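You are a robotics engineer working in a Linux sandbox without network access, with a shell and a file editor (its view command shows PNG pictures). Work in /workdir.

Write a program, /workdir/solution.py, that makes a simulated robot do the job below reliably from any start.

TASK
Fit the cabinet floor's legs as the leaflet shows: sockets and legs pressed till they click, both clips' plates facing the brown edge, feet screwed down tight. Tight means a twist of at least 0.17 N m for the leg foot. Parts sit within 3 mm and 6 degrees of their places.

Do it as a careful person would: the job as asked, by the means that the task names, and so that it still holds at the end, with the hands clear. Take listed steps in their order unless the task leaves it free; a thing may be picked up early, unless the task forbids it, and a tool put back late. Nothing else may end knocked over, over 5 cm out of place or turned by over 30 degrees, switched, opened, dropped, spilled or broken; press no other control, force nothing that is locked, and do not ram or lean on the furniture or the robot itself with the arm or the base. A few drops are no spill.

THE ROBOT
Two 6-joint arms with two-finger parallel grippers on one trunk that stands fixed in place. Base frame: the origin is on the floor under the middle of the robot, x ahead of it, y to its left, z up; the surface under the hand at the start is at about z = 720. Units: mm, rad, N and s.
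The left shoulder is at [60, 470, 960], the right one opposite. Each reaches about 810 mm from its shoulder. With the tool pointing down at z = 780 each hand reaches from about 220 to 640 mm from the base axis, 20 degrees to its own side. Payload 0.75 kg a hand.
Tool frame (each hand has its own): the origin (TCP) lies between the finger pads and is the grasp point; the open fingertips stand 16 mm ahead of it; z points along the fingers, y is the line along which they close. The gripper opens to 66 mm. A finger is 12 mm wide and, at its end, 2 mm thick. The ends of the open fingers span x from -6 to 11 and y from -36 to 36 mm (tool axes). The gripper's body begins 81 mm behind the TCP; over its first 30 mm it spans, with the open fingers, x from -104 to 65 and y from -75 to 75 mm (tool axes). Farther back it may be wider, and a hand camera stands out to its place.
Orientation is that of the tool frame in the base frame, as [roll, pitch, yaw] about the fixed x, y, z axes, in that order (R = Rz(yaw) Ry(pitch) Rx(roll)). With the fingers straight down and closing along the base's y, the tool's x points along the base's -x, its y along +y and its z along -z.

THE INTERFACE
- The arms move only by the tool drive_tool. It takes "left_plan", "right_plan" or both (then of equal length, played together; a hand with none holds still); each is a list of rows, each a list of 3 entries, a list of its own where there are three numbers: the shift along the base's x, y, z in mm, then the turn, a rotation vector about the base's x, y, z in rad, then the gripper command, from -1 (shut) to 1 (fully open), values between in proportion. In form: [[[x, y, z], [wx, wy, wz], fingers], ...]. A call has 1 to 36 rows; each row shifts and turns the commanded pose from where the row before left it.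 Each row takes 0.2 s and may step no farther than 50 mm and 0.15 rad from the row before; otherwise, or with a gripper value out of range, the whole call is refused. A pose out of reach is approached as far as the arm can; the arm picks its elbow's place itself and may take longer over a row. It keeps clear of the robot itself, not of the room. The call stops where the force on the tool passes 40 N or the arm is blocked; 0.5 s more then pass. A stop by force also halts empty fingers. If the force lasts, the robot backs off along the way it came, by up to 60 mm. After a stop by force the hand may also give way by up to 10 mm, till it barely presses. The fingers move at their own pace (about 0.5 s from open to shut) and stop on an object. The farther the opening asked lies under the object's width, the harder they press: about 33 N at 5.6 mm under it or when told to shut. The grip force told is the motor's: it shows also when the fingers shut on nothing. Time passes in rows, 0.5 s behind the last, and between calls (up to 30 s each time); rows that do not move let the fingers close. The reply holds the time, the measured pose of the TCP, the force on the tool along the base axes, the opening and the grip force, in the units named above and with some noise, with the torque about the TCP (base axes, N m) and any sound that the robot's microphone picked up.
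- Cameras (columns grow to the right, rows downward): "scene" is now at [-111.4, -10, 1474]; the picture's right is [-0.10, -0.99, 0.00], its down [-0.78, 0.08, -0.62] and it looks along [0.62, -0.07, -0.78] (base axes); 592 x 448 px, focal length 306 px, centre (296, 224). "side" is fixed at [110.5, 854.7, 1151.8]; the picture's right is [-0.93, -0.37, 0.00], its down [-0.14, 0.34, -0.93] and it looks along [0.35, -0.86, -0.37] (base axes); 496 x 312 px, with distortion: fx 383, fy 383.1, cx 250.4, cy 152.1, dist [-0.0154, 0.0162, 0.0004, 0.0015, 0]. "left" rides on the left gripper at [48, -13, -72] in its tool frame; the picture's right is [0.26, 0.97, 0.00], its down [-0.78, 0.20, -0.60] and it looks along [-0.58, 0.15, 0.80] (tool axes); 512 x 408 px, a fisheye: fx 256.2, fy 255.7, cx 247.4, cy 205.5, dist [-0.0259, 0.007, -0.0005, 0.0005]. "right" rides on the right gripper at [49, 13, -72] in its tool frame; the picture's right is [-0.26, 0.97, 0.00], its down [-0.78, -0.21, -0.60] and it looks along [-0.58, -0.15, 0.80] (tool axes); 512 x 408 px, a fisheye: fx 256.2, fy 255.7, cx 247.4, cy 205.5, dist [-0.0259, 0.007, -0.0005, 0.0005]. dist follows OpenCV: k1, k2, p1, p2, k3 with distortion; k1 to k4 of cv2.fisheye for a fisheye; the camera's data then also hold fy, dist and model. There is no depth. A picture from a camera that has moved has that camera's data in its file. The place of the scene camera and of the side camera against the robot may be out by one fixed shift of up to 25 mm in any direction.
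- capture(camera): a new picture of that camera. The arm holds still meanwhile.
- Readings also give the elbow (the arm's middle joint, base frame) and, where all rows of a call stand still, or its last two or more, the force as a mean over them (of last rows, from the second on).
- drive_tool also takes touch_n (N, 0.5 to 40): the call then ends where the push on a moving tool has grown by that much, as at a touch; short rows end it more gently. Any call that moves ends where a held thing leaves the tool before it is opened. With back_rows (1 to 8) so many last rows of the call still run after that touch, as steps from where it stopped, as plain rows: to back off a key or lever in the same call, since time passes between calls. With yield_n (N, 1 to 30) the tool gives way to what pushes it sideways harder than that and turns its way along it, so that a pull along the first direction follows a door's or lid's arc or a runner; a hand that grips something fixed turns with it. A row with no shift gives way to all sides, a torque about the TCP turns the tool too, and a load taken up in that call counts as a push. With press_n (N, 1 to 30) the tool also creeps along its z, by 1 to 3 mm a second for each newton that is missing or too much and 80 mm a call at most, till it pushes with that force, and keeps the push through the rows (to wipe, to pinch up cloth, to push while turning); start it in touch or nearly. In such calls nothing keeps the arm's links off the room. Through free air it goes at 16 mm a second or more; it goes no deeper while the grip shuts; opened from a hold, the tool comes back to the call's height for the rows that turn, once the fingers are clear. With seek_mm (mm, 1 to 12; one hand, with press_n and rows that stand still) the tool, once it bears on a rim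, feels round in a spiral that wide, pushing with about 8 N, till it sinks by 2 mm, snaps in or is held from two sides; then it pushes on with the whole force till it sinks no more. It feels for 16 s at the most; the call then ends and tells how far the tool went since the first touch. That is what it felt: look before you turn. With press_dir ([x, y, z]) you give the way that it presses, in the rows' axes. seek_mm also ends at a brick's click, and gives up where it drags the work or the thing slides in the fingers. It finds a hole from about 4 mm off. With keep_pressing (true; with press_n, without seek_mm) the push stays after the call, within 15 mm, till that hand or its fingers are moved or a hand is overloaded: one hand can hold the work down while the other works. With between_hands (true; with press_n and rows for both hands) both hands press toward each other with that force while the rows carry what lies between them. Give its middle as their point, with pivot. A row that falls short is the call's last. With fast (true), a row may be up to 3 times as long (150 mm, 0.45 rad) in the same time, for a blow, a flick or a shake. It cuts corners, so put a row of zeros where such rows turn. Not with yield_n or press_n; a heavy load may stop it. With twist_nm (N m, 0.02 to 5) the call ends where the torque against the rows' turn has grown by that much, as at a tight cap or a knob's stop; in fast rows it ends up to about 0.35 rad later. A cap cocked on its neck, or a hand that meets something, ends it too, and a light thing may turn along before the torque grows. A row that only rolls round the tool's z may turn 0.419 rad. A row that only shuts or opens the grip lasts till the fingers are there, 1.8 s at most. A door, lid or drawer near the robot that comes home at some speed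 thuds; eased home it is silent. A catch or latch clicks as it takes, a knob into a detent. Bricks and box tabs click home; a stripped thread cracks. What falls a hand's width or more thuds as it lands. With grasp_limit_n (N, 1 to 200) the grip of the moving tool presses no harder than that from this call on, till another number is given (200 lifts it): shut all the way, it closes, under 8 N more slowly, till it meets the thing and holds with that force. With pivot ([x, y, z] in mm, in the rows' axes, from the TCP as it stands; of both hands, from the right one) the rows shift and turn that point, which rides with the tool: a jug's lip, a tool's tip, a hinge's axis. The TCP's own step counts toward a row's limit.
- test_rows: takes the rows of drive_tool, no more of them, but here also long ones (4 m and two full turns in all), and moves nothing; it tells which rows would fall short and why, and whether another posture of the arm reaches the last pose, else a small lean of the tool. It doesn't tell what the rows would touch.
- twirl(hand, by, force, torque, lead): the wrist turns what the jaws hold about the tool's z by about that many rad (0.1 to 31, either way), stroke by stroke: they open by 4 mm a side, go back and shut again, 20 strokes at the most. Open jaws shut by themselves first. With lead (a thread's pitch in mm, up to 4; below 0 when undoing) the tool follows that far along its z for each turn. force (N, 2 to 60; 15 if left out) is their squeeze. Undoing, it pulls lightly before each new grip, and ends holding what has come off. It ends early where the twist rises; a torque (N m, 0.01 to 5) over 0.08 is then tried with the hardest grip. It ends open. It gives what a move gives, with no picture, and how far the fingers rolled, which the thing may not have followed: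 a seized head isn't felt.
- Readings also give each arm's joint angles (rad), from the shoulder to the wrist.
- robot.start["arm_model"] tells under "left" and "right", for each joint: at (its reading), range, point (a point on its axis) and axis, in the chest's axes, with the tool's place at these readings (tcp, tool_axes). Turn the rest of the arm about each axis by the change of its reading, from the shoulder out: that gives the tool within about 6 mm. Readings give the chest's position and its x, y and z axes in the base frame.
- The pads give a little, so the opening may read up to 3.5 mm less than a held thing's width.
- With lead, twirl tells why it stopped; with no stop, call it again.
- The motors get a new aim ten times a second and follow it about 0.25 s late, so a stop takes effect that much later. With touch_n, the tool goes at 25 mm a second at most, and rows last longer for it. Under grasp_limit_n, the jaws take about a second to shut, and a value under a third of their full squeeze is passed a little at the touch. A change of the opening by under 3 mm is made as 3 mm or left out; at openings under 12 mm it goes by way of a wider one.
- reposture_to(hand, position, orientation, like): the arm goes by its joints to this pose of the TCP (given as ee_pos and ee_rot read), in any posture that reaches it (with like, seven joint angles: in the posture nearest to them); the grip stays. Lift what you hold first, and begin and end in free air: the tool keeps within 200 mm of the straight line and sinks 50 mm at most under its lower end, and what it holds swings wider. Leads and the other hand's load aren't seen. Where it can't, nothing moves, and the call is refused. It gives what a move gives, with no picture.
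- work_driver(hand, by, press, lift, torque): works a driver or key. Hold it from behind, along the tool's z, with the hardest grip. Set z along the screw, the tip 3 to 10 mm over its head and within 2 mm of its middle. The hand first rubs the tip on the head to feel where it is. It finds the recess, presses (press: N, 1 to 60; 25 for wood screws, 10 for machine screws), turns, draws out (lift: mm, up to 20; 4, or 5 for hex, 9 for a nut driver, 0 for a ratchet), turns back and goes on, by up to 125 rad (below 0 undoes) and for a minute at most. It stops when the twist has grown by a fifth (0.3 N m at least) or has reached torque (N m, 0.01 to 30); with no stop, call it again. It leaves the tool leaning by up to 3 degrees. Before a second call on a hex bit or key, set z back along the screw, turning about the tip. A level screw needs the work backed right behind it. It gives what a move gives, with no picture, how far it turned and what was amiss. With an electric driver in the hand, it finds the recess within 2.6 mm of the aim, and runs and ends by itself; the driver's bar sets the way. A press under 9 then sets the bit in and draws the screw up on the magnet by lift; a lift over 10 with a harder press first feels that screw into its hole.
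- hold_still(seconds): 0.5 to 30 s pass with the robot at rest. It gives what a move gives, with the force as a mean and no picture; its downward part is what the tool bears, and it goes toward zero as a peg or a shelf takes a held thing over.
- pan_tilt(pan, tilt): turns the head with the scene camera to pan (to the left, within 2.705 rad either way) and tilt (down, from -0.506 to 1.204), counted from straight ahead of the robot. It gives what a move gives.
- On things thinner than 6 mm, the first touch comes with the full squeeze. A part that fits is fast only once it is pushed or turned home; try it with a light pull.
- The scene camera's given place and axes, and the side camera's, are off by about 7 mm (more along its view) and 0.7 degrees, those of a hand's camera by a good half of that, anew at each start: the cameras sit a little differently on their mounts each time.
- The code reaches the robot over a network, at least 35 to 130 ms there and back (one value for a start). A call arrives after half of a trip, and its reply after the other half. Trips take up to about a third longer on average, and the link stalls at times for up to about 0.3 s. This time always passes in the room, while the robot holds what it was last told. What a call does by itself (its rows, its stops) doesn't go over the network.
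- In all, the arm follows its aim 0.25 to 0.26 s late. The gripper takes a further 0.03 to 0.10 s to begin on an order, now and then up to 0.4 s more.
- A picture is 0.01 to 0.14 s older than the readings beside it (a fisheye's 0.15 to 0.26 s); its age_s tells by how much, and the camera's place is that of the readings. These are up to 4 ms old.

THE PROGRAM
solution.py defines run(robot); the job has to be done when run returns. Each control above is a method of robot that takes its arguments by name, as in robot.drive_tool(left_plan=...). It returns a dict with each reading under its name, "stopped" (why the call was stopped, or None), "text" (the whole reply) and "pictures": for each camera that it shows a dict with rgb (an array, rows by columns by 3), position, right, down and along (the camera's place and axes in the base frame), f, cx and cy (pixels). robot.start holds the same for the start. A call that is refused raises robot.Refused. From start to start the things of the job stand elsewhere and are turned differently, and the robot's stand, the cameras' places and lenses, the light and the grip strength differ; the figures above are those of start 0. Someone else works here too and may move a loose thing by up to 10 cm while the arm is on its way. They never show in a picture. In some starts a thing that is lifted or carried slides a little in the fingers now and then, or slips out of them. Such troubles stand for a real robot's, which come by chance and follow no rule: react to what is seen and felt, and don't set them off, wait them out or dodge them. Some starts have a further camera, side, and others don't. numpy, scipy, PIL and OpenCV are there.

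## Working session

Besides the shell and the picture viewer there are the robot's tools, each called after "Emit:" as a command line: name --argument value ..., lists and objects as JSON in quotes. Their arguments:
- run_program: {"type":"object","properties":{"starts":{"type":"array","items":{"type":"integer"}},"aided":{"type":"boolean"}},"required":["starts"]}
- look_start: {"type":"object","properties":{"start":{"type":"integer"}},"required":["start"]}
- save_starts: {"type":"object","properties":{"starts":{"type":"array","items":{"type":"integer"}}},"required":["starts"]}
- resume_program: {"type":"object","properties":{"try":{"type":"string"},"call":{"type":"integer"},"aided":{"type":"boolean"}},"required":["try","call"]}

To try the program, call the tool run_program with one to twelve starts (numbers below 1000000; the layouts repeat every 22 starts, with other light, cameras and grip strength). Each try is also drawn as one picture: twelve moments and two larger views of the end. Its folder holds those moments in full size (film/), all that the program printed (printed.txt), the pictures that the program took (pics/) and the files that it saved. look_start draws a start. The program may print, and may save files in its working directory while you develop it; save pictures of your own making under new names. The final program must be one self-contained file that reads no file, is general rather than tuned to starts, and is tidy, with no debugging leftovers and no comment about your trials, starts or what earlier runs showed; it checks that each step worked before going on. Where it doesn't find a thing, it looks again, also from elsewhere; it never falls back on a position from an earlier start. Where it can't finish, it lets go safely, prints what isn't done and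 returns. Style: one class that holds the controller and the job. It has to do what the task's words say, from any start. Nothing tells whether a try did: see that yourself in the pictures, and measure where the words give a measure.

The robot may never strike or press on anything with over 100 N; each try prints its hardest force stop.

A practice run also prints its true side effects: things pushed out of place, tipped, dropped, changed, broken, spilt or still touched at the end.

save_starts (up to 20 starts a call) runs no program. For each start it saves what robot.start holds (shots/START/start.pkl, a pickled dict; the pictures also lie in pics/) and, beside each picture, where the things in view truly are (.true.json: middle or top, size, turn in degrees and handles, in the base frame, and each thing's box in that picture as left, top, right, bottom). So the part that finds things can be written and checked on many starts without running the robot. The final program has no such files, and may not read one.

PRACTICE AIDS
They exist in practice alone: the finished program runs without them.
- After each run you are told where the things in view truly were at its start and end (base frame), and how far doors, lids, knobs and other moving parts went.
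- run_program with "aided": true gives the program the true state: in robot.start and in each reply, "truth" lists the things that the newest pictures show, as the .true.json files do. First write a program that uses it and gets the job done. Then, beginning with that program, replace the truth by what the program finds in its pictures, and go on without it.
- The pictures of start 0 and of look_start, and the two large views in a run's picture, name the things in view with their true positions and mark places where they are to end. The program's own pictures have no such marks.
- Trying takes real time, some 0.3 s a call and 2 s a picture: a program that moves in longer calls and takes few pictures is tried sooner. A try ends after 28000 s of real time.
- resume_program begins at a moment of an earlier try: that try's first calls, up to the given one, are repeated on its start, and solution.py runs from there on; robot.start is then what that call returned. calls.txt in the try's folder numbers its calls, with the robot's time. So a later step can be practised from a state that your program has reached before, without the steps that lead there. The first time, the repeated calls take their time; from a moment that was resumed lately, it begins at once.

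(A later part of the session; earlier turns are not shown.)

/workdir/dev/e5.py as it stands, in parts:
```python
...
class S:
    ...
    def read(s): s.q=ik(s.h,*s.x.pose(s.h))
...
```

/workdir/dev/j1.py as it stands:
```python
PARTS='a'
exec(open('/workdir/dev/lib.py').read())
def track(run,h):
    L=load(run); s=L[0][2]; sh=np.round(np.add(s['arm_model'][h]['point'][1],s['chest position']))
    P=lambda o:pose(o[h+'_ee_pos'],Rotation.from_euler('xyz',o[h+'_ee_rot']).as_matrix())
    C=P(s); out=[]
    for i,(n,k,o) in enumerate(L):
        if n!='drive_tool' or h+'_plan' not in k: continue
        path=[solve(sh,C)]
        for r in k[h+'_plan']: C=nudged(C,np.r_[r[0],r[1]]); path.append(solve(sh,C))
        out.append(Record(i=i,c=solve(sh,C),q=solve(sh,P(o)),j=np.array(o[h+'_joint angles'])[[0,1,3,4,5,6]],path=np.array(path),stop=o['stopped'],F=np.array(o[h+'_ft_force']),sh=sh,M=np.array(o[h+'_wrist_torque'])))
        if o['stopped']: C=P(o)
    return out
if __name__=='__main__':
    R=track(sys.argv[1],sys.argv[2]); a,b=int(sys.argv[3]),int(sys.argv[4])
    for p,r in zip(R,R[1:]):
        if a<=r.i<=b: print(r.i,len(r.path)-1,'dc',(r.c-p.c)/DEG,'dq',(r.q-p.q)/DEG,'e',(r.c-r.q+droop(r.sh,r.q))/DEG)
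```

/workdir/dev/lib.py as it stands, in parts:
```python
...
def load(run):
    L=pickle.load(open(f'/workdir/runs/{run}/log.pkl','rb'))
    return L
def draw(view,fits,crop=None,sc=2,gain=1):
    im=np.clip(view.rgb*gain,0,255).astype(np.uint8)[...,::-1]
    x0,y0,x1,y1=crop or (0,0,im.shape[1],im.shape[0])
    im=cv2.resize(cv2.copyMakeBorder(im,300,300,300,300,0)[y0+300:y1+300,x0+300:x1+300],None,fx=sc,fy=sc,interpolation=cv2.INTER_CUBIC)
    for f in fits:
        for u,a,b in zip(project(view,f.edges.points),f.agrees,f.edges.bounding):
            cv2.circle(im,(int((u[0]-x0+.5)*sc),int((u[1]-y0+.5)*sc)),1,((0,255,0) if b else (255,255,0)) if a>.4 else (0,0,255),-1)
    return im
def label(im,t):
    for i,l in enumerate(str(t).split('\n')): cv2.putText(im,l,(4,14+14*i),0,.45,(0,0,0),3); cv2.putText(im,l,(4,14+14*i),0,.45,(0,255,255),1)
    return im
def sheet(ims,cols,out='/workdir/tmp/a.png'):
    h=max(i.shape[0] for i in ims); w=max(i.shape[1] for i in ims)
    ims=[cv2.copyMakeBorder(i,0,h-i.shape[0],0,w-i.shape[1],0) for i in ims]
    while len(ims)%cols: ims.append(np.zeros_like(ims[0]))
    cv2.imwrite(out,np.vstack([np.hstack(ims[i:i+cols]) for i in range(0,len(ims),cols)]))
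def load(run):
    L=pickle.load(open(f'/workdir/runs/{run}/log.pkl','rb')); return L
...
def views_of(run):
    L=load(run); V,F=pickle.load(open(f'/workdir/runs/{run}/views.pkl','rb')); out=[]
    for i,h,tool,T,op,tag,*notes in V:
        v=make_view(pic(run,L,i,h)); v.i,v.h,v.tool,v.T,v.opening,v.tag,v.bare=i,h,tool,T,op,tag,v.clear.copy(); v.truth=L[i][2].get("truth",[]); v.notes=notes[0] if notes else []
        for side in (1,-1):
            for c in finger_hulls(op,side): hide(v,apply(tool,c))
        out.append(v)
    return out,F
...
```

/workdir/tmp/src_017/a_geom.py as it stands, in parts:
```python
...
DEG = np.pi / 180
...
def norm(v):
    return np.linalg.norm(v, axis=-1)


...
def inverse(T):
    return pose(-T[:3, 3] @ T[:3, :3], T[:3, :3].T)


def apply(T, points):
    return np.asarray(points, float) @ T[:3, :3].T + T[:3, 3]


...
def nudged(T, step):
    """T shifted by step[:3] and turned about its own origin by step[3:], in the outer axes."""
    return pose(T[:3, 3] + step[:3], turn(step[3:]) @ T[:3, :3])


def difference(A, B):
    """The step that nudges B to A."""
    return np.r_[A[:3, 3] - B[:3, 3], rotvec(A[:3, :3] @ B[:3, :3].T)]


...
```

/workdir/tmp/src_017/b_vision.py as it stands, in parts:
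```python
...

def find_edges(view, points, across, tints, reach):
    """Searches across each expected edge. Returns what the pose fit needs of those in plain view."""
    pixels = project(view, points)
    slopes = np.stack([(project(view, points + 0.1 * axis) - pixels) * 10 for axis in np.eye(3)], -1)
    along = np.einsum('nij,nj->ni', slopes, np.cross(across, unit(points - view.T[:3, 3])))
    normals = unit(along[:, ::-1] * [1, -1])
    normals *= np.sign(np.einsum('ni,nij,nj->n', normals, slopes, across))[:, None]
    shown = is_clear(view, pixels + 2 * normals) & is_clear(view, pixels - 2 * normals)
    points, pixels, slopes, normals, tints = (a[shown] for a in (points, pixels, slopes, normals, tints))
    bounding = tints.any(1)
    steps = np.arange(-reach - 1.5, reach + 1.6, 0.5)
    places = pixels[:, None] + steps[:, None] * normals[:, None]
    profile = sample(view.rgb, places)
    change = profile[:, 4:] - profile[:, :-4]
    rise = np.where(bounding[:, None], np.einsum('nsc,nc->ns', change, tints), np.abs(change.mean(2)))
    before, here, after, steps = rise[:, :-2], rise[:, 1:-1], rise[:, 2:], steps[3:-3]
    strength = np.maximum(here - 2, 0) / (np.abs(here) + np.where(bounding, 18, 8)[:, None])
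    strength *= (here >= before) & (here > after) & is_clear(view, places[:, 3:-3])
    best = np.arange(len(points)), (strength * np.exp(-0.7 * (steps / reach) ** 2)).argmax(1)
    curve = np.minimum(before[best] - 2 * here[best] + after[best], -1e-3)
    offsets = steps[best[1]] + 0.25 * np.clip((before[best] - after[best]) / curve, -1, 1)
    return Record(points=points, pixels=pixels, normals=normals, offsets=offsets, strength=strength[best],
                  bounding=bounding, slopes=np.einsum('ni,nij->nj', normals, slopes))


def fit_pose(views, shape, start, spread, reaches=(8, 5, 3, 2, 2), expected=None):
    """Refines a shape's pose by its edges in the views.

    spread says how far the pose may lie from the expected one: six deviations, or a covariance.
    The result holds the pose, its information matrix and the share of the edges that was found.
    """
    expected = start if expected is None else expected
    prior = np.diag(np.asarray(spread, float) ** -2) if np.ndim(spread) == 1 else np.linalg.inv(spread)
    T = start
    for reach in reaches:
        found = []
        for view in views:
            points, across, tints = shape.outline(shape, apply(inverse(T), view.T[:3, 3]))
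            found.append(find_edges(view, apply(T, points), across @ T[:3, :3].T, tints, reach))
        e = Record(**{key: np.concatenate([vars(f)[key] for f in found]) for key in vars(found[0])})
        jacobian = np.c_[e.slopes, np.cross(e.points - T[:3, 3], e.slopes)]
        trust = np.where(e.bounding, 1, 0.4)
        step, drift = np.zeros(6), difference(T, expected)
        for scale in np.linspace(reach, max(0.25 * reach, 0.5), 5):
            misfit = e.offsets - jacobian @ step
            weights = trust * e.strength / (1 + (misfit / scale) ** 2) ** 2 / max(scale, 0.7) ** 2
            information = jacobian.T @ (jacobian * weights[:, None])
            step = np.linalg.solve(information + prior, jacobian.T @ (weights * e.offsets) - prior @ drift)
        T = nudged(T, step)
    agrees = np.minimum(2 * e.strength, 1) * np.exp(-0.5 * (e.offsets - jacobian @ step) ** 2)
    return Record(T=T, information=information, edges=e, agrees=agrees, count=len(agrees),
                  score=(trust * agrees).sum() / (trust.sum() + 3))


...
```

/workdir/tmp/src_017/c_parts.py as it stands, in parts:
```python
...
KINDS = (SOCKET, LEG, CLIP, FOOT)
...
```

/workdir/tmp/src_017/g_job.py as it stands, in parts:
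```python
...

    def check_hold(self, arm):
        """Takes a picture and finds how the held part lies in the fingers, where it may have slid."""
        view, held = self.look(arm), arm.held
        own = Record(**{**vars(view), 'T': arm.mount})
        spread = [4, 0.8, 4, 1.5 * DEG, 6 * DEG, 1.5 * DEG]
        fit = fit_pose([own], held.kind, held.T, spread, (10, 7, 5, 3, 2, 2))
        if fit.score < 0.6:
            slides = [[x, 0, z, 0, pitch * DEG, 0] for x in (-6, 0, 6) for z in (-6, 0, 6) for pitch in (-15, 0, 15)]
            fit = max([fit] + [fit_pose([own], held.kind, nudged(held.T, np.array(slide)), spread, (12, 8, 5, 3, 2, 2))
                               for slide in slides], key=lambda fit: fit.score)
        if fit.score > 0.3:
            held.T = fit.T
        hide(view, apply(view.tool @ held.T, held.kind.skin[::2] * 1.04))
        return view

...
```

View /workdir/tmp/a.png

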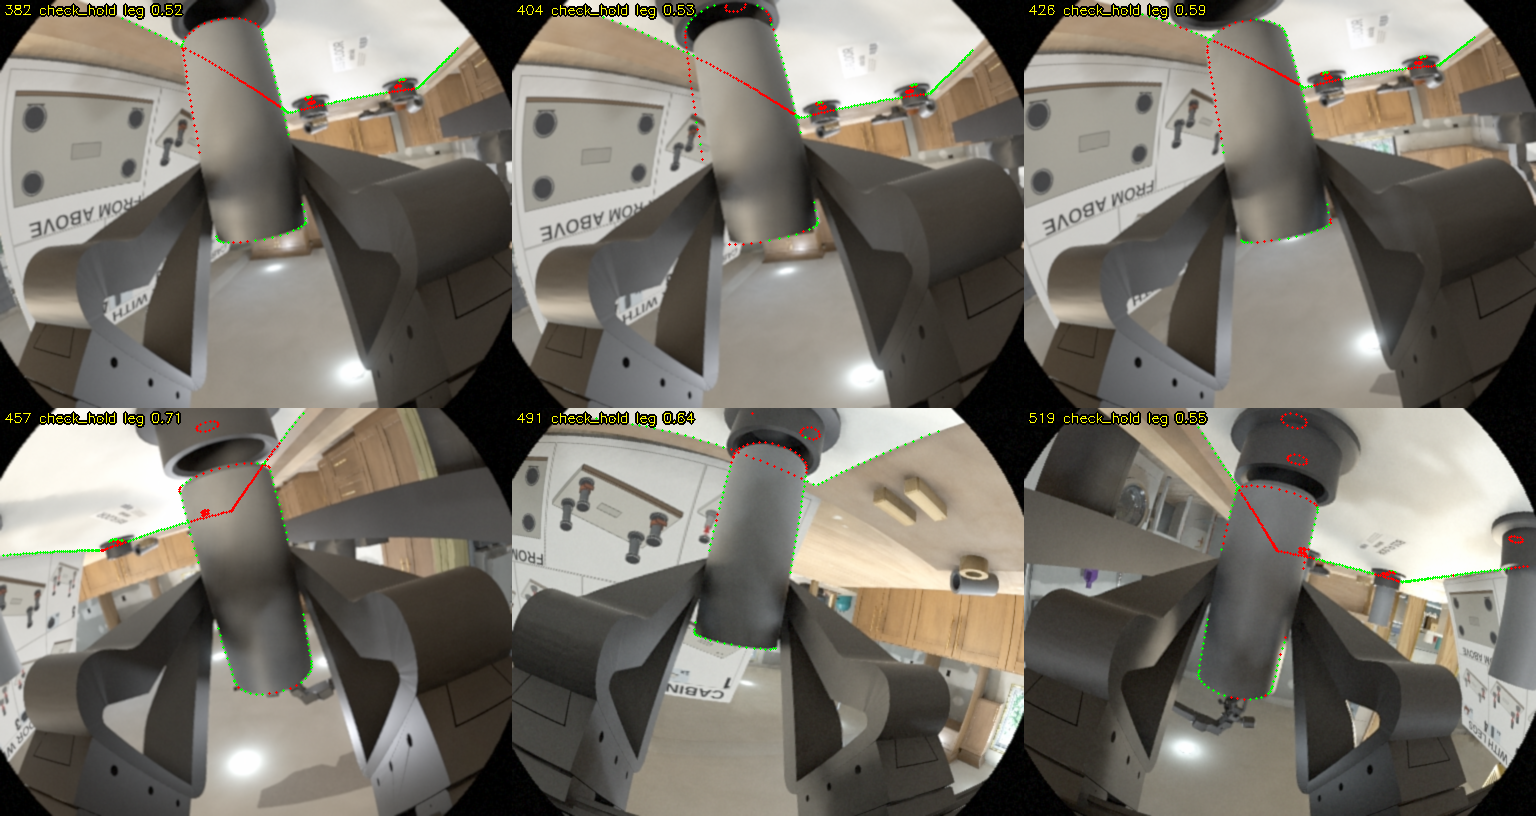

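```bash
cd /workdir; cat > dev/t5.py <<'EOF'
PARTS='abc'
exec(open('/workdir/dev/lib.py').read())
import inspect as _i
src=open('/workdir/src/b_vision.py').read()
exec(src[src.index('def find_edges'):src.index('def fit_pose')].replace("np.abs(change.mean(2))","norm(change) / 1.7"))
run=sys.argv[1]; V,F=views_of(run); K={k.name:k for k in KINDS}; ims=[]; first=None
for v in V:
    if not v.tag.startswith('check_hold'): continue
    n,T=v.notes[0]
    if n not in sys.argv[2]: continue
    H=inverse(v.tool)@T
    if first is None or v.i-last>25 : first=H
    last=v.i
    own=Record(**{**vars(v),'T':inverse(v.tool)@v.T})
    plain=Record(**{**vars(K[n]),'tint':(0,0,0)})
    spread=[4,.8,4,1.5*DEG,6*DEG,1.5*DEG]
    out=''
    for shape in (K[n],plain):
        f=fit_pose([own],shape,first,spread,(10,7,5,3,2,2))
        slides=[[x,0,z,0,p*DEG,0] for x in (-5,0,5) for z in (-5,0,5) for p in (-10,0,10)]
        g=max([f]+[fit_pose([own],shape,nudged(first,np.array(s)),spread,(12,8,5,3,2,2),first) for s in slides],key=lambda f:f.score)
        tip=lambda f:apply(f.T,[0,0,K[n].skin[:,2].min()])-apply(first,[0,0,K[n].skin[:,2].min()])
        out+=' | %.2f %s %.1f ; %.2f %s %.1f'%(f.score,np.round(tip(f),1),difference(f.T,first)[4]/DEG,g.score,np.round(tip(g),1),difference(g.T,first)[4]/DEG)
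    print(v.i,n,out)
    ims.append(label(draw(own,[g],None,1),'%d %.2f'%(v.i,g.score)))
sheet(ims[::int(sys.argv[3])][:6],3)
EOF
python3 dev/t5.py 017_start1 leg 3
```

```text
382 leg  | 0.51 [ 0. -0. -0.] 0.0 ; 0.52 [ 0.1  0.  -0.1] 0.0 | 0.74 [ 0.2 -0.  -0.3] 0.3 ; 0.74 [ 0.2 -0.  -0.3] 0.4
384 leg  | 0.56 [ 4.4 -0.4 -5.8] 5.4 ; 0.56 [ 4.4 -0.3 -5.6] 5.2 | 0.70 [ 0.2 -0.1 -0.4] 0.7 ; 0.71 [ 0.2 -0.1 -0.4] 0.7
386 leg  | 0.50 [-0.6  0.   0.8] -0.7 ; 0.51 [-0.6  0.   0.8] -0.8 | 0.71 [ 0.2 -0.1 -0.4] 0.5 ; 0.72 [ 0.  -0.2 -1.8] 0.8
388 leg  | 0.45 [ 2.4 -0.2 -2.9] 2.7 ; 0.46 [ 2.3 -0.2 -2.9] 2.7 | 0.71 [ 0.2 -0.  -0.4] 0.7 ; 0.71 [ 0.2 -0.  -0.4] 0.7
402 leg  | 0.51 [ 1.8 -0.3 -2. ] 1.3 ; 0.51 [ 1.9 -0.2 -2.1] 1.3 | 0.73 [ 0.  -0.1 -0.1] 0.0 ; 0.73 [ 0.  -0.2 -0.1] 0.0
404 leg  | 0.44 [ 2.3 -0.2 -2.7] 2.4 ; 0.49 [ 6.4 -0.5 -7.5] 6.0 | 0.73 [ 0.2 -0.  -0.5] 0.6 ; 0.73 [ 0.2 -0.  -0.5] 0.6
406 leg  | 0.49 [-0.6  0.1  0.7] -0.7 ; 0.49 [-0.3  0.   0.3] -0.4 | 0.73 [ 0.2 -0.  -0.3] 0.6 ; 0.74 [ 0.2 -0.  -0.3] 0.6
408 leg  | 0.43 [ 4.3 -0.3 -5.6] 5.1 ; 0.44 [ 4.6 -0.3 -5.8] 5.3 | 0.73 [ 0.3 -0.  -0.4] 0.7 ; 0.73 [ 0.3 -0.  -0.5] 0.7
422 leg  | 0.43 [-0.6 -0.   0.9] -1.1 ; 0.50 [ 6.2 -0.7 -7. ] 5.1 | 0.73 [-0.3 -0.2  0.4] -0.5 ; 0.74 [-0.3 -0.2  0.4] -0.5
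424 leg  | 0.47 [-1.2 -0.   1.7] -2.4 ; 0.47 [-1.2 -0.   1.6] -2.2 | 0.65 [-0.6 -0.2 -0.2] -1.1 ; 0.67 [-0.5 -0.1  0.8] -1.7
426 leg  | 0.60 [-0.8 -0.1  1.1] -1.8 ; 0.60 [-0.8 -0.1  1.1] -1.8 | 0.70 [-0.7 -0.1  1. ] -1.5 ; 0.71 [-0.7 -0.2  1. ] -1.5
428 leg  | 0.52 [ 1.4 -0.3 -1.5] 1.2 ; 0.53 [ 1.4 -0.3 -1.6] 1.2 | 0.72 [-0.3 -0.2  0.4] -0.3 ; 0.72 [-0.3 -0.2  0.3] -0.3
457 leg  | 0.71 [ 0.  0. -0.] 0.0 ; 0.72 [ 0.   0.  -0.1] 0.1 | 0.75 [0.3 0.  0. ] -0.3 ; 0.79 [-0.8 -0.  -0.3] 0.8
491 leg  | 0.63 [ 0.  -0.1 -0. ] -0.0 ; 0.64 [ 0.  -0.1 -0. ] -0.0 | 0.84 [-0.6 -0.   0.5] -0.8 ; 0.84 [-0.6  0.   0.5] -0.7
519 leg  | 0.55 [-0.  -0.   0.2] -0.3 ; 0.55 [-0.  -0.   0.2] -0.3 | 0.78 [ 1.2 -0.   1.4] -4.2 ; 0.79 [ 1.2 -0.   1.4] -4.1
521 leg  | 0.56 [0.3 0.  0.7] -1.2 ; 0.56 [0.3 0.  0.7] -1.2 | 0.76 [ 0.5 -0.   0.6] -1.5 ; 0.76 [ 0.5 -0.   0.6] -1.5
```

View /workdir/tmp/a.png

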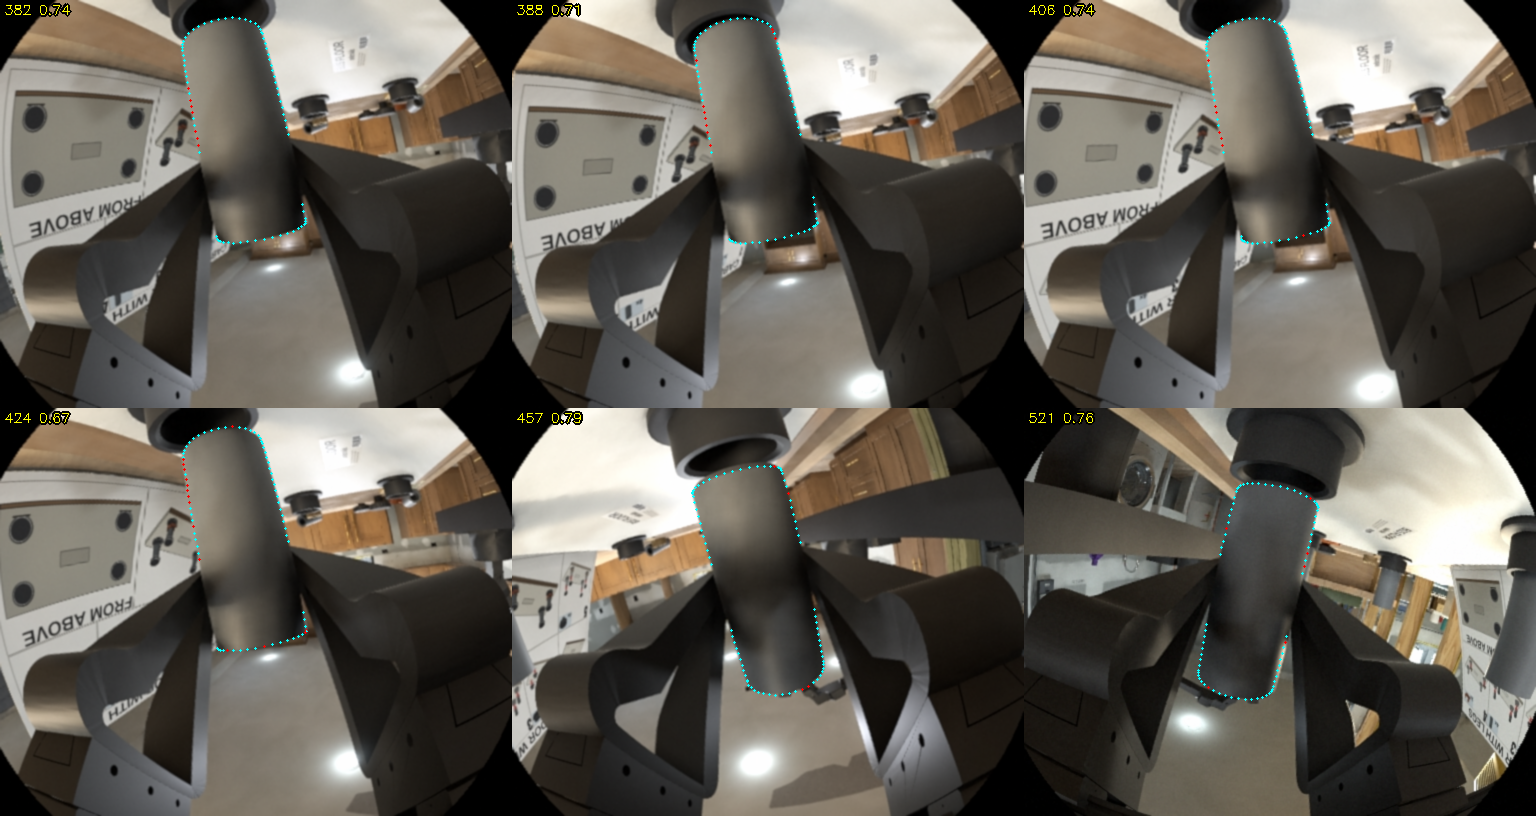

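```bash
cd /workdir; python3 dev/t5.py 017_start1 clip,foot 2; cp tmp/a.png tmp/b.png; python3 dev/t5.py 017_start1 socket 5 | awk 'NR%3==1'
```

```text
551 clip  | 0.71 [-0.1 -0.1  0.1] -0.2 ; 0.71 [-0.1 -0.   0.1] -0.2 | 0.69 [ 0.2  0.  -0.1] 0.7 ; 0.69 [ 0.2  0.  -0.1] 0.7
553 clip  | 0.74 [ 0.  -0.1  0.1] 0.0 ; 0.75 [ 0.  -0.1  0.1] 0.0 | 0.72 [ 0.3  0.  -0.1] 0.8 ; 0.72 [ 0.3  0.  -0.1] 0.8
567 clip  | 0.71 [0.  0.  0.1] 0.2 ; 0.72 [0.1 0.1 0.1] 0.2 | 0.74 [0.2 0.1 0.2] 0.7 ; 0.74 [0.2 0.1 0.2] 0.7
569 clip  | 0.73 [-0.1 -0.1  0.2] -0.0 ; 0.74 [-0.1 -0.1  0.2] -0.1 | 0.70 [ 0.2 -0.   0.1] 0.6 ; 0.71 [ 0.2 -0.   0.1] 0.6
599 clip  | 0.70 [ 0.  -0.  -0.1] 0.3 ; 0.70 [ 0.1 -0.  -0.2] 0.3 | 0.68 [0.  0.1 0. ] 0.1 ; 0.68 [0.  0.1 0. ] 0.1
613 clip  | 0.76 [-0.7 -0.  -0.4] -6.6 ; 0.76 [-0.6 -0.  -0.6] -6.3 | 0.74 [-0.5  0.1 -0.5] -6.5 ; 0.74 [-0.5  0.1 -0.4] -6.6
615 clip  | 0.74 [-0.7 -0.  -0.4] -6.5 ; 0.75 [-0.7 -0.  -0.4] -6.5 | 0.70 [-0.6  0.1 -0.5] -6.3 ; 0.70 [-0.6  0.1 -0.5] -6.4
642 foot  | 0.74 [-0.  -0.1  0.1] -0.1 ; 0.74 [-0.1 -0.1  0.1] -0.1 | 0.74 [-0.  -0.1  0.1] -0.1 ; 0.74 [-0.  -0.   0.1] -0.1
732 foot  | 0.68 [ 0.   0.1 -0.1] 0.1 ; 0.69 [ 0.   0.1 -0.1] 0.0 | 0.70 [-0.   0.1 -0.1] -0.0 ; 0.70 [-0.   0.1 -0.1] -0.0
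828 foot  | 0.62 [ 0.  0. -0.] 0.0 ; 0.62 [ 0.  0. -0.] 0.0 | 0.70 [0.  0.1 0. ] 0.0 ; 0.71 [-0.   0.1  0.1] -0.0
917 foot  | 0.87 [ 0.1  0.1 -0.1] 0.1 ; 0.87 [ 0.1  0.1 -0.1] 0.1 | 0.79 [ 0.  0. -0.] 0.1 ; 0.79 [-0.1  0.   0.1] -0.1
919 foot  | 0.84 [ 0.2  0.1 -0.1] 0.2 ; 0.84 [ 0.1  0.1 -0.1] 0.2 | 0.78 [ 0.1  0.1 -0.1] 0.1 ; 0.78 [ 0.1  0.1 -0.1] 0.1
77 socket  | 0.81 [ 0.  -0.1 -0. ] 0.1 ; 0.81 [ 0.  -0.1 -0. ] 0.1 | 0.71 [ 0. -0. -0.] -0.0 ; 0.71 [ 0. -0. -0.] -0.0
126 socket  | 0.75 [ 0.1 -0.   0.3] 0.7 ; 0.75 [ 0.1 -0.   0.3] 0.7 | 0.61 [0.1 0.  0.2] 0.7 ; 0.61 [0.1 0.  0.2] 0.7
142 socket  | 0.74 [ 0.2 -0.   0.4] 0.5 ; 0.74 [ 0.2 -0.   0.4] 0.5 | 0.60 [0.2 0.  0.3] 0.5 ; 0.60 [0.2 0.  0.3] 0.5
158 socket  | 0.74 [ 0.1 -0.   0.3] 0.4 ; 0.74 [ 0.1 -0.   0.3] 0.5 | 0.60 [ 0.1 -0.   0.3] 0.4 ; 0.60 [ 0.1 -0.   0.3] 0.4
202 socket  | 0.68 [-0.1 -0.   0. ] -0.4 ; 0.69 [ 0. -0.  0.] 0.2 | 0.60 [ 0.1 -0.  -0. ] 0.3 ; 0.61 [ 0.1 -0.  -0. ] 0.3
244 socket  | 0.72 [ 4.1  0.2 -1.7] 8.6 ; 0.77 [ 4.5  0.1 -1.8] 9.8 | 0.48 [ 2.7  0.2 -1.8] 1.4 ; 0.63 [ 4.5  0.1 -1.8] 9.7
258 socket  | 0.60 [ 3.   0.2 -2.2] 2.2 ; 0.77 [ 4.6  0.1 -2.3] 9.7 | 0.50 [ 2.9  0.2 -2.2] 1.5 ; 0.63 [ 4.6  0.1 -2.3] 9.7
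283 socket  | 0.57 [ 3.9  0.5 -2.7] 5.1 ; 0.76 [ 5.2  0.5 -3.1] 11.1 | 0.47 [ 3.4  0.5 -2.8] 2.7 ; 0.63 [ 5.2  0.5 -3.1] 11.0
301 socket  | 0.61 [ 3.3  0.4 -2.9] 3.3 ; 0.76 [ 4.6  0.5 -3. ] 9.6 | 0.48 [ 2.9  0.4 -2.9] 1.3 ; 0.63 [ 4.5  0.4 -3. ] 9.3
326 socket  | 0.65 [ 2.3  0.3 -3. ] 0.5 ; 0.77 [ 3.8  0.4 -3. ] 7.1 | 0.52 [ 2.2  0.4 -3.1] -0.5 ; 0.62 [ 3.8  0.3 -3. ] 7.1
```

View /workdir/tmp/b.png

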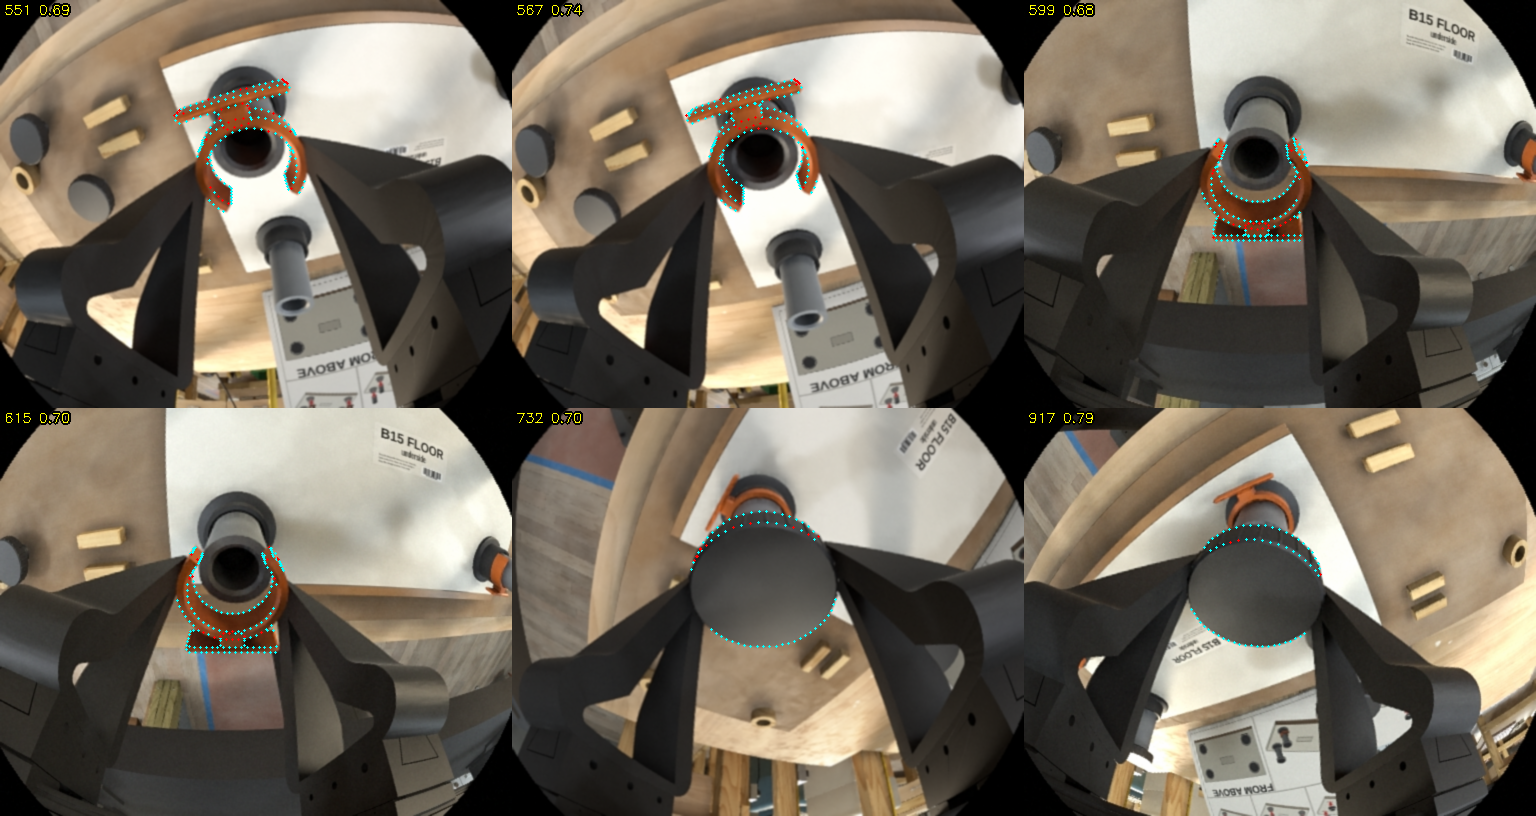

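```bash
cd /workdir; python3 dev/j1.py 017_start1 right 707 722; echo; python3 dev/j1.py 017_start1 right 785 816; python3 - <<'EOF'
import pickle
L=pickle.load(open('/workdir/runs/017_start1/log.pkl','rb'))
for i in (711,719,789,805,813): print(L[i][2]['text'][:420].replace('\n',' | ')); print()
EOF
```

```text
707 2 dc [ 0.   -2.45  2.87 -0.33 -1.82 -0.36] dq [-0.02 -0.72  2.57 -0.48 -1.86 -0.25] e [ 0.33 -1.91  3.45 -0.77 -3.34 -0.09]
708 2 dc [-0.   -0.56 -0.64  0.55  0.69 -0.22] dq [ 0.01 -1.05  0.39  0.39 -0.23 -0.4 ] e [ 0.32 -1.42  2.42 -0.6  -2.43  0.09]
709 2 dc [-0.    1.98 -0.64  0.01  0.64  0.47] dq [ 0.01  0.4  -0.78  0.09  1.15  0.59] e [ 0.3   0.15  2.56 -0.69 -2.95 -0.03]
710 1 dc [0. 0. 0. 0. 0. 0.] dq [-0.05  0.34 -0.55  0.05  0.14 -0.23] e [ 0.35 -0.19  3.11 -0.74 -3.08  0.2 ]
711 36 dc [  7.37  -8.17  16.56 -23.23 -17.16 114.62] dq [  2.87 -11.47  22.32  -7.75 -22.69  53.05] e [  4.85   3.04  -2.64 -16.22   2.45  61.78]
712 1 dc [ -4.85  -1.76   3.11  16.22  -2.45 -61.78] dq [-0.    0.07 -0.13  0.08 -0.12 -0.59] e [ 0.    1.21  0.6  -0.08  0.12  0.59]
713 11 dc [ -2.78  10.1  -19.32   6.61  20.46 -52.74] dq [ -3.05  10.05 -19.85   7.71  21.56 -52.48] e [ 0.28  1.33  1.13 -1.19 -0.99  0.33]
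715 2 dc [ 0.52  0.52 -0.16 -0.41 -0.95 -0.24] dq [ 0.2   1.38 -1.85 -0.37  0.01 -0.21] e [ 0.6   0.48  2.82 -1.24 -1.95  0.29]
716 2 dc [ 0.   -2.22  2.33  0.36 -0.55 -0.08] dq [ 0.05 -0.44  1.85  0.17 -0.48 -0.29] e [ 0.55 -1.31  3.3  -1.05 -2.02  0.5 ]
717 2 dc [-0.   -0.53 -0.6  -0.   -0.16  0.44] dq [ 0.01 -0.99  0.46  0.1  -0.71  0.12] e [ 0.54 -0.85  2.24 -1.16 -1.46  0.82]
718 1 dc [0. 0. 0. 0. 0. 0.] dq [ 0.05 -0.04 -0.06 -0.21  0.33  0.38] e [ 0.48 -0.81  2.3  -0.95 -1.8   0.44]
719 36 dc [  6.51  -7.59  18.28 -21.16 -19.41 113.68] dq [ 0.25 -3.08  6.06 -0.37 -5.46  8.21] e [  6.74  -5.33  14.51 -21.74 -15.75 105.91]
720 1 dc [  -6.74    6.66  -14.05   21.74   15.75 -105.91] dq [-0.   -0.07  0.14  0.03 -0.   -0.31] e [ 0.    1.4   0.32 -0.03  0.    0.31]
721 1 dc [0. 0. 0. 0. 0. 0.] dq [ 0.    0.04 -0.07 -0.03 -0.07 -0.04] e [-0.    1.36  0.39 -0.    0.07  0.34]
722 7 dc [-1.38 -5.   -1.37 -0.17  5.14  0.22] dq [-1.29 -2.65 -2.82 -0.12  6.15  0.39] e [-0.1  -1.    1.84 -0.06 -0.94  0.17]

785 2 dc [ 0.25  1.56 -1.31 -0.31  1.18  0.3 ] dq [ 0.07 -0.14 -0.39  0.    0.94 -0.05] e [ 0.55  2.15  0.18 -1.06 -0.42  1.33]
786 2 dc [ 0.17  0.3  -0.24 -0.17 -0.57  0.15] dq [ 0.4   0.2  -0.34 -0.43 -0.51 -0.01] e [ 0.32  2.26  0.28 -0.8  -0.48  1.48]
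787 2 dc [-0.51  0.15  0.71  0.49  0.72  0.1 ] dq [-0.27  0.19  0.11  0.18  0.52  0.24] e [ 0.08  2.22  0.88 -0.49 -0.29  1.34]
788 1 dc [0. 0. 0. 0. 0. 0.] dq [-0.08  0.08 -0.02  0.37  0.17 -0.  ] e [ 0.16  2.14  0.9  -0.86 -0.46  1.34]
789 36 dc [ -1.25  -0.11  -0.47   2.23  -1.39 100.34] dq [ 0.08  0.75 -1.2  -0.35  0.86 39.91] e [-1.18  1.29  1.63  1.72 -2.71 61.77]
790 1 dc [  1.18  -0.16  -1.21  -1.72   2.71 -61.77] dq [ 0.   -0.04  0.08 -0.05 -0.1  -0.32] e [-0.    1.18  0.35  0.05  0.1   0.32]
791 9 dc [  0.9   -1.1    1.68  -1.25  -1.81 -38.7 ] dq [  0.59  -0.06   0.86  -0.16  -1.26 -39.59] e [ 0.3   0.14  1.16 -1.03 -0.45  1.2 ]
793 2 dc [-0.58 -0.98  0.62 -0.3  -0.14  0.59] dq [-0.6  -0.6   0.64 -0.12 -0.15  0.25] e [ 0.32 -0.24  1.15 -1.21 -0.44  1.53]
794 2 dc [ 0.6  -0.38  0.01 -0.    0.    0.1 ] dq [ 0.56 -0.67  0.32 -0.18 -0.23  0.28] e [ 0.36  0.04  0.84 -1.03 -0.21  1.35]
795 2 dc [-0.53  1.68 -1.04  0.2   0.41 -0.44] dq [-0.5   0.22 -0.58  0.07  0.48 -0.49] e [ 0.33  1.5   0.38 -0.89 -0.27  1.39]
796 1 dc [0. 0. 0. 0. 0. 0.] dq [-0.03  0.12 -0.15  0.    0.03  0.09] e [ 0.36  1.39  0.53 -0.89 -0.31  1.31]
797 36 dc [ -0.94   0.3   -0.16   2.41  -0.48 101.11] dq [ -0.1    0.5   -0.77  -0.17   0.64 102.51] e [-0.47  1.19  1.14  1.69 -1.43 -0.08]
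798 28 dc [-0.17 -2.9   3.62 -0.3  -3.48 77.08] dq [-0.27 -0.66  1.33  0.29 -1.   76.89] e [-0.37 -1.06  3.43  1.1  -3.9   0.11]
799 1 dc [0. 0. 0. 0. 0. 0.] dq [-0.08 -0.01 -0.01  0.13  0.02 -0.01] e [-0.3  -1.05  3.44  0.97 -3.92  0.13]
800 34 dc [   1.66    1.49   -2.89   -2.07    3.63 -178.01] dq [   1.01    0.69   -0.78   -0.25    0.34 -178.93] e [ 0.35 -0.25  1.32 -0.85 -0.63  1.04]
802 2 dc [-1.25 -0.77  1.26  1.33 -1.1  -1.65] dq [-0.97 -0.64  1.09  0.87 -0.88 -1.19] e [ 0.07 -0.39  1.5  -0.4  -0.85  0.59]
803 2 dc [ 0.   -0.14  0.18  0.4  -0.2  -0.45] dq [-0.1  -0.42  0.69  0.77 -0.66 -0.92] e [ 0.17 -0.12  0.99 -0.76 -0.39  1.06]
804 1 dc [0. 0. 0. 0. 0. 0.] dq [-0.01 -0.01 -0.03 -0.    0.09 -0.13] e [ 0.19 -0.11  1.02 -0.76 -0.48  1.19]
805 36 dc [ -1.13   1.95  -1.6    1.55   0.51 101.64] dq [ 0.18  0.77 -1.31 -0.71  0.77 42.86] e [-1.12  1.08  0.72  1.49 -0.74 59.97]
806 1 dc [  1.12   0.05  -0.3   -1.49   0.74 -59.97] dq [-0.   -0.    0.01  0.   -0.01 -0.29] e [ 0.    1.13  0.42 -0.    0.01  0.29]
807 10 dc [  0.78  -0.74   1.39  -1.06  -1.15 -40.94] dq [  0.27   0.01   0.4    0.19  -0.18 -41.8 ] e [ 0.51  0.39  1.41 -1.24 -0.97  1.14]
809 2 dc [ 0.25 -0.7   0.9  -1.06 -0.68  1.13] dq [ 0.4  -0.1   1.06 -1.4  -0.92  0.78] e [ 0.36 -0.22  1.24 -0.9  -0.72  1.49]
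810 2 dc [-0.44 -0.66 -0.76  0.75  0.61  0.02] dq [-0.24 -0.6  -0.15  0.52  0.47  0.15] e [ 0.16 -0.27  0.64 -0.66 -0.58  1.36]
811 2 dc [ 0.28 -0.    0.   -0.01 -0.65 -0.23] dq [-0.   -0.06 -0.02  0.   -0.32  0.11] e [ 0.45 -0.22  0.66 -0.68 -0.91  1.03]
812 1 dc [0. 0. 0. 0. 0. 0.] dq [ 0.1  -0.04 -0.01  0.13 -0.07 -0.3 ] e [ 0.35 -0.18  0.67 -0.81 -0.84  1.33]
813 36 dc [ -1.36   1.92  -0.87   1.6    0.69 101.26] dq [ 0.08  0.01 -0.01 -0.13  0.01  0.42] e [ -1.09   1.73  -0.19   0.93  -0.17 102.17]
814 1 dc [   1.09   -0.61    0.61   -0.93    0.17 -102.17] dq [ 0.03 -0.    0.01 -0.13 -0.    0.08] e [-0.03  1.12  0.42  0.13  0.   -0.08]
815 1 dc [0. 0. 0. 0. 0. 0.] dq [-0.01  0.02 -0.04  0.13  0.25  0.06] e [-0.02  1.1   0.46  0.   -0.25 -0.14]
816 7 dc [-0.   -3.88 -3.43 -0.    6.83  0.01] dq [-0.07 -2.36 -3.61  0.07  6.79  0.15] e [ 0.04 -0.42  0.65 -0.07 -0.21 -0.28]
time_s: 1153.0 | left_ee_pos: [282.2, 553.5, 1171.5] | left_ee_rot: [3.138, 0.352, -2.791] | left_ft_force: [-1.0, 0.1, 0.6] | left_wrist_torque: [-0.01, -0.01, 0.02] | left_opening: 65.8 | left_gripper_force: 0.0 | left_joint angles: [-0.358, -0.56, 0.0, 1.745, -0.002, 1.607, -0.007] | left_elbow: [-42.0, 432.0, 1245.9] | right_ee_pos: [527.0, -97.8, 848.0] | right_ee_rot: [-3.103, 0.264, -2.027] | right_ft_force: [-0.9, 0.4, -2.0] | right

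time_s: 1163.5 | left_ee_pos: [282.2, 553.5, 1171.5] | left_ee_rot: [3.138, 0.352, -2.791] | left_ft_force: [0.2, 0.3, 0.5] | left_wrist_torque: [-0.01, -0.03, -0.01] | left_opening: 65.8 | left_gripper_force: 0.0 | left_joint angles: [-0.358, -0.56, 0.0, 1.745, -0.002, 1.607, -0.007] | left_elbow: [-42.0, 432.0, 1245.9] | right_ee_pos: [525.4, -99.2, 847.7] | right_ee_rot: [-3.11, 0.237, -1.298] | right_ft_force: [-0.8, -1.7, 0.7] | right_

time_s: 1324.5 | left_ee_pos: [282.2, 553.6, 1171.5] | left_ee_rot: [3.137, 0.352, -2.791] | left_ft_force: [-0.2, -0.5, 0.8] | left_wrist_torque: [-0.01, -0.02, -0.02] | left_opening: 65.8 | left_gripper_force: 0.0 | left_joint angles: [-0.358, -0.56, 0.0, 1.745, -0.002, 1.607, -0.007] | left_elbow: [-42.0, 432.0, 1245.9] | right_ee_pos: [392.0, -96.4, 846.3] | right_ee_rot: [3.141, -0.03, -1.4] | right_ft_force: [-1.5, 0.4, 2.3] | right_w

time_s: 1364.5 | left_ee_pos: [282.2, 553.5, 1171.5] | left_ee_rot: [3.137, 0.352, -2.791] | left_ft_force: [-0.5, 0.0, -0.2] | left_wrist_torque: [-0.01, 0.03, -0.02] | left_opening: 65.8 | left_gripper_force: 0.2 | left_joint angles: [-0.358, -0.56, 0.0, 1.745, -0.002, 1.607, -0.007] | left_elbow: [-42.0, 432.0, 1245.9] | right_ee_pos: [393.2, -96.8, 846.7] | right_ee_rot: [-3.129, -0.009, -1.431] | right_ft_force: [1.1, 1.5, 0.9] | right

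time_s: 1373.5 | left_ee_pos: [282.2, 553.5, 1171.5] | left_ee_rot: [3.137, 0.352, -2.791] | left_ft_force: [-0.3, -0.5, -0.2] | left_wrist_torque: [0.0, -0.02, 0.01] | left_opening: 65.8 | left_gripper_force: 0.1 | left_joint angles: [-0.358, -0.56, 0.0, 1.745, -0.002, 1.607, -0.007] | left_elbow: [-42.0, 432.0, 1245.9] | right_ee_pos: [389.5, -96.3, 847.5] | right_ee_rot: [-3.129, -0.026, -0.701] | right_ft_force: [1.0, 0.5, -1.0] | right
```

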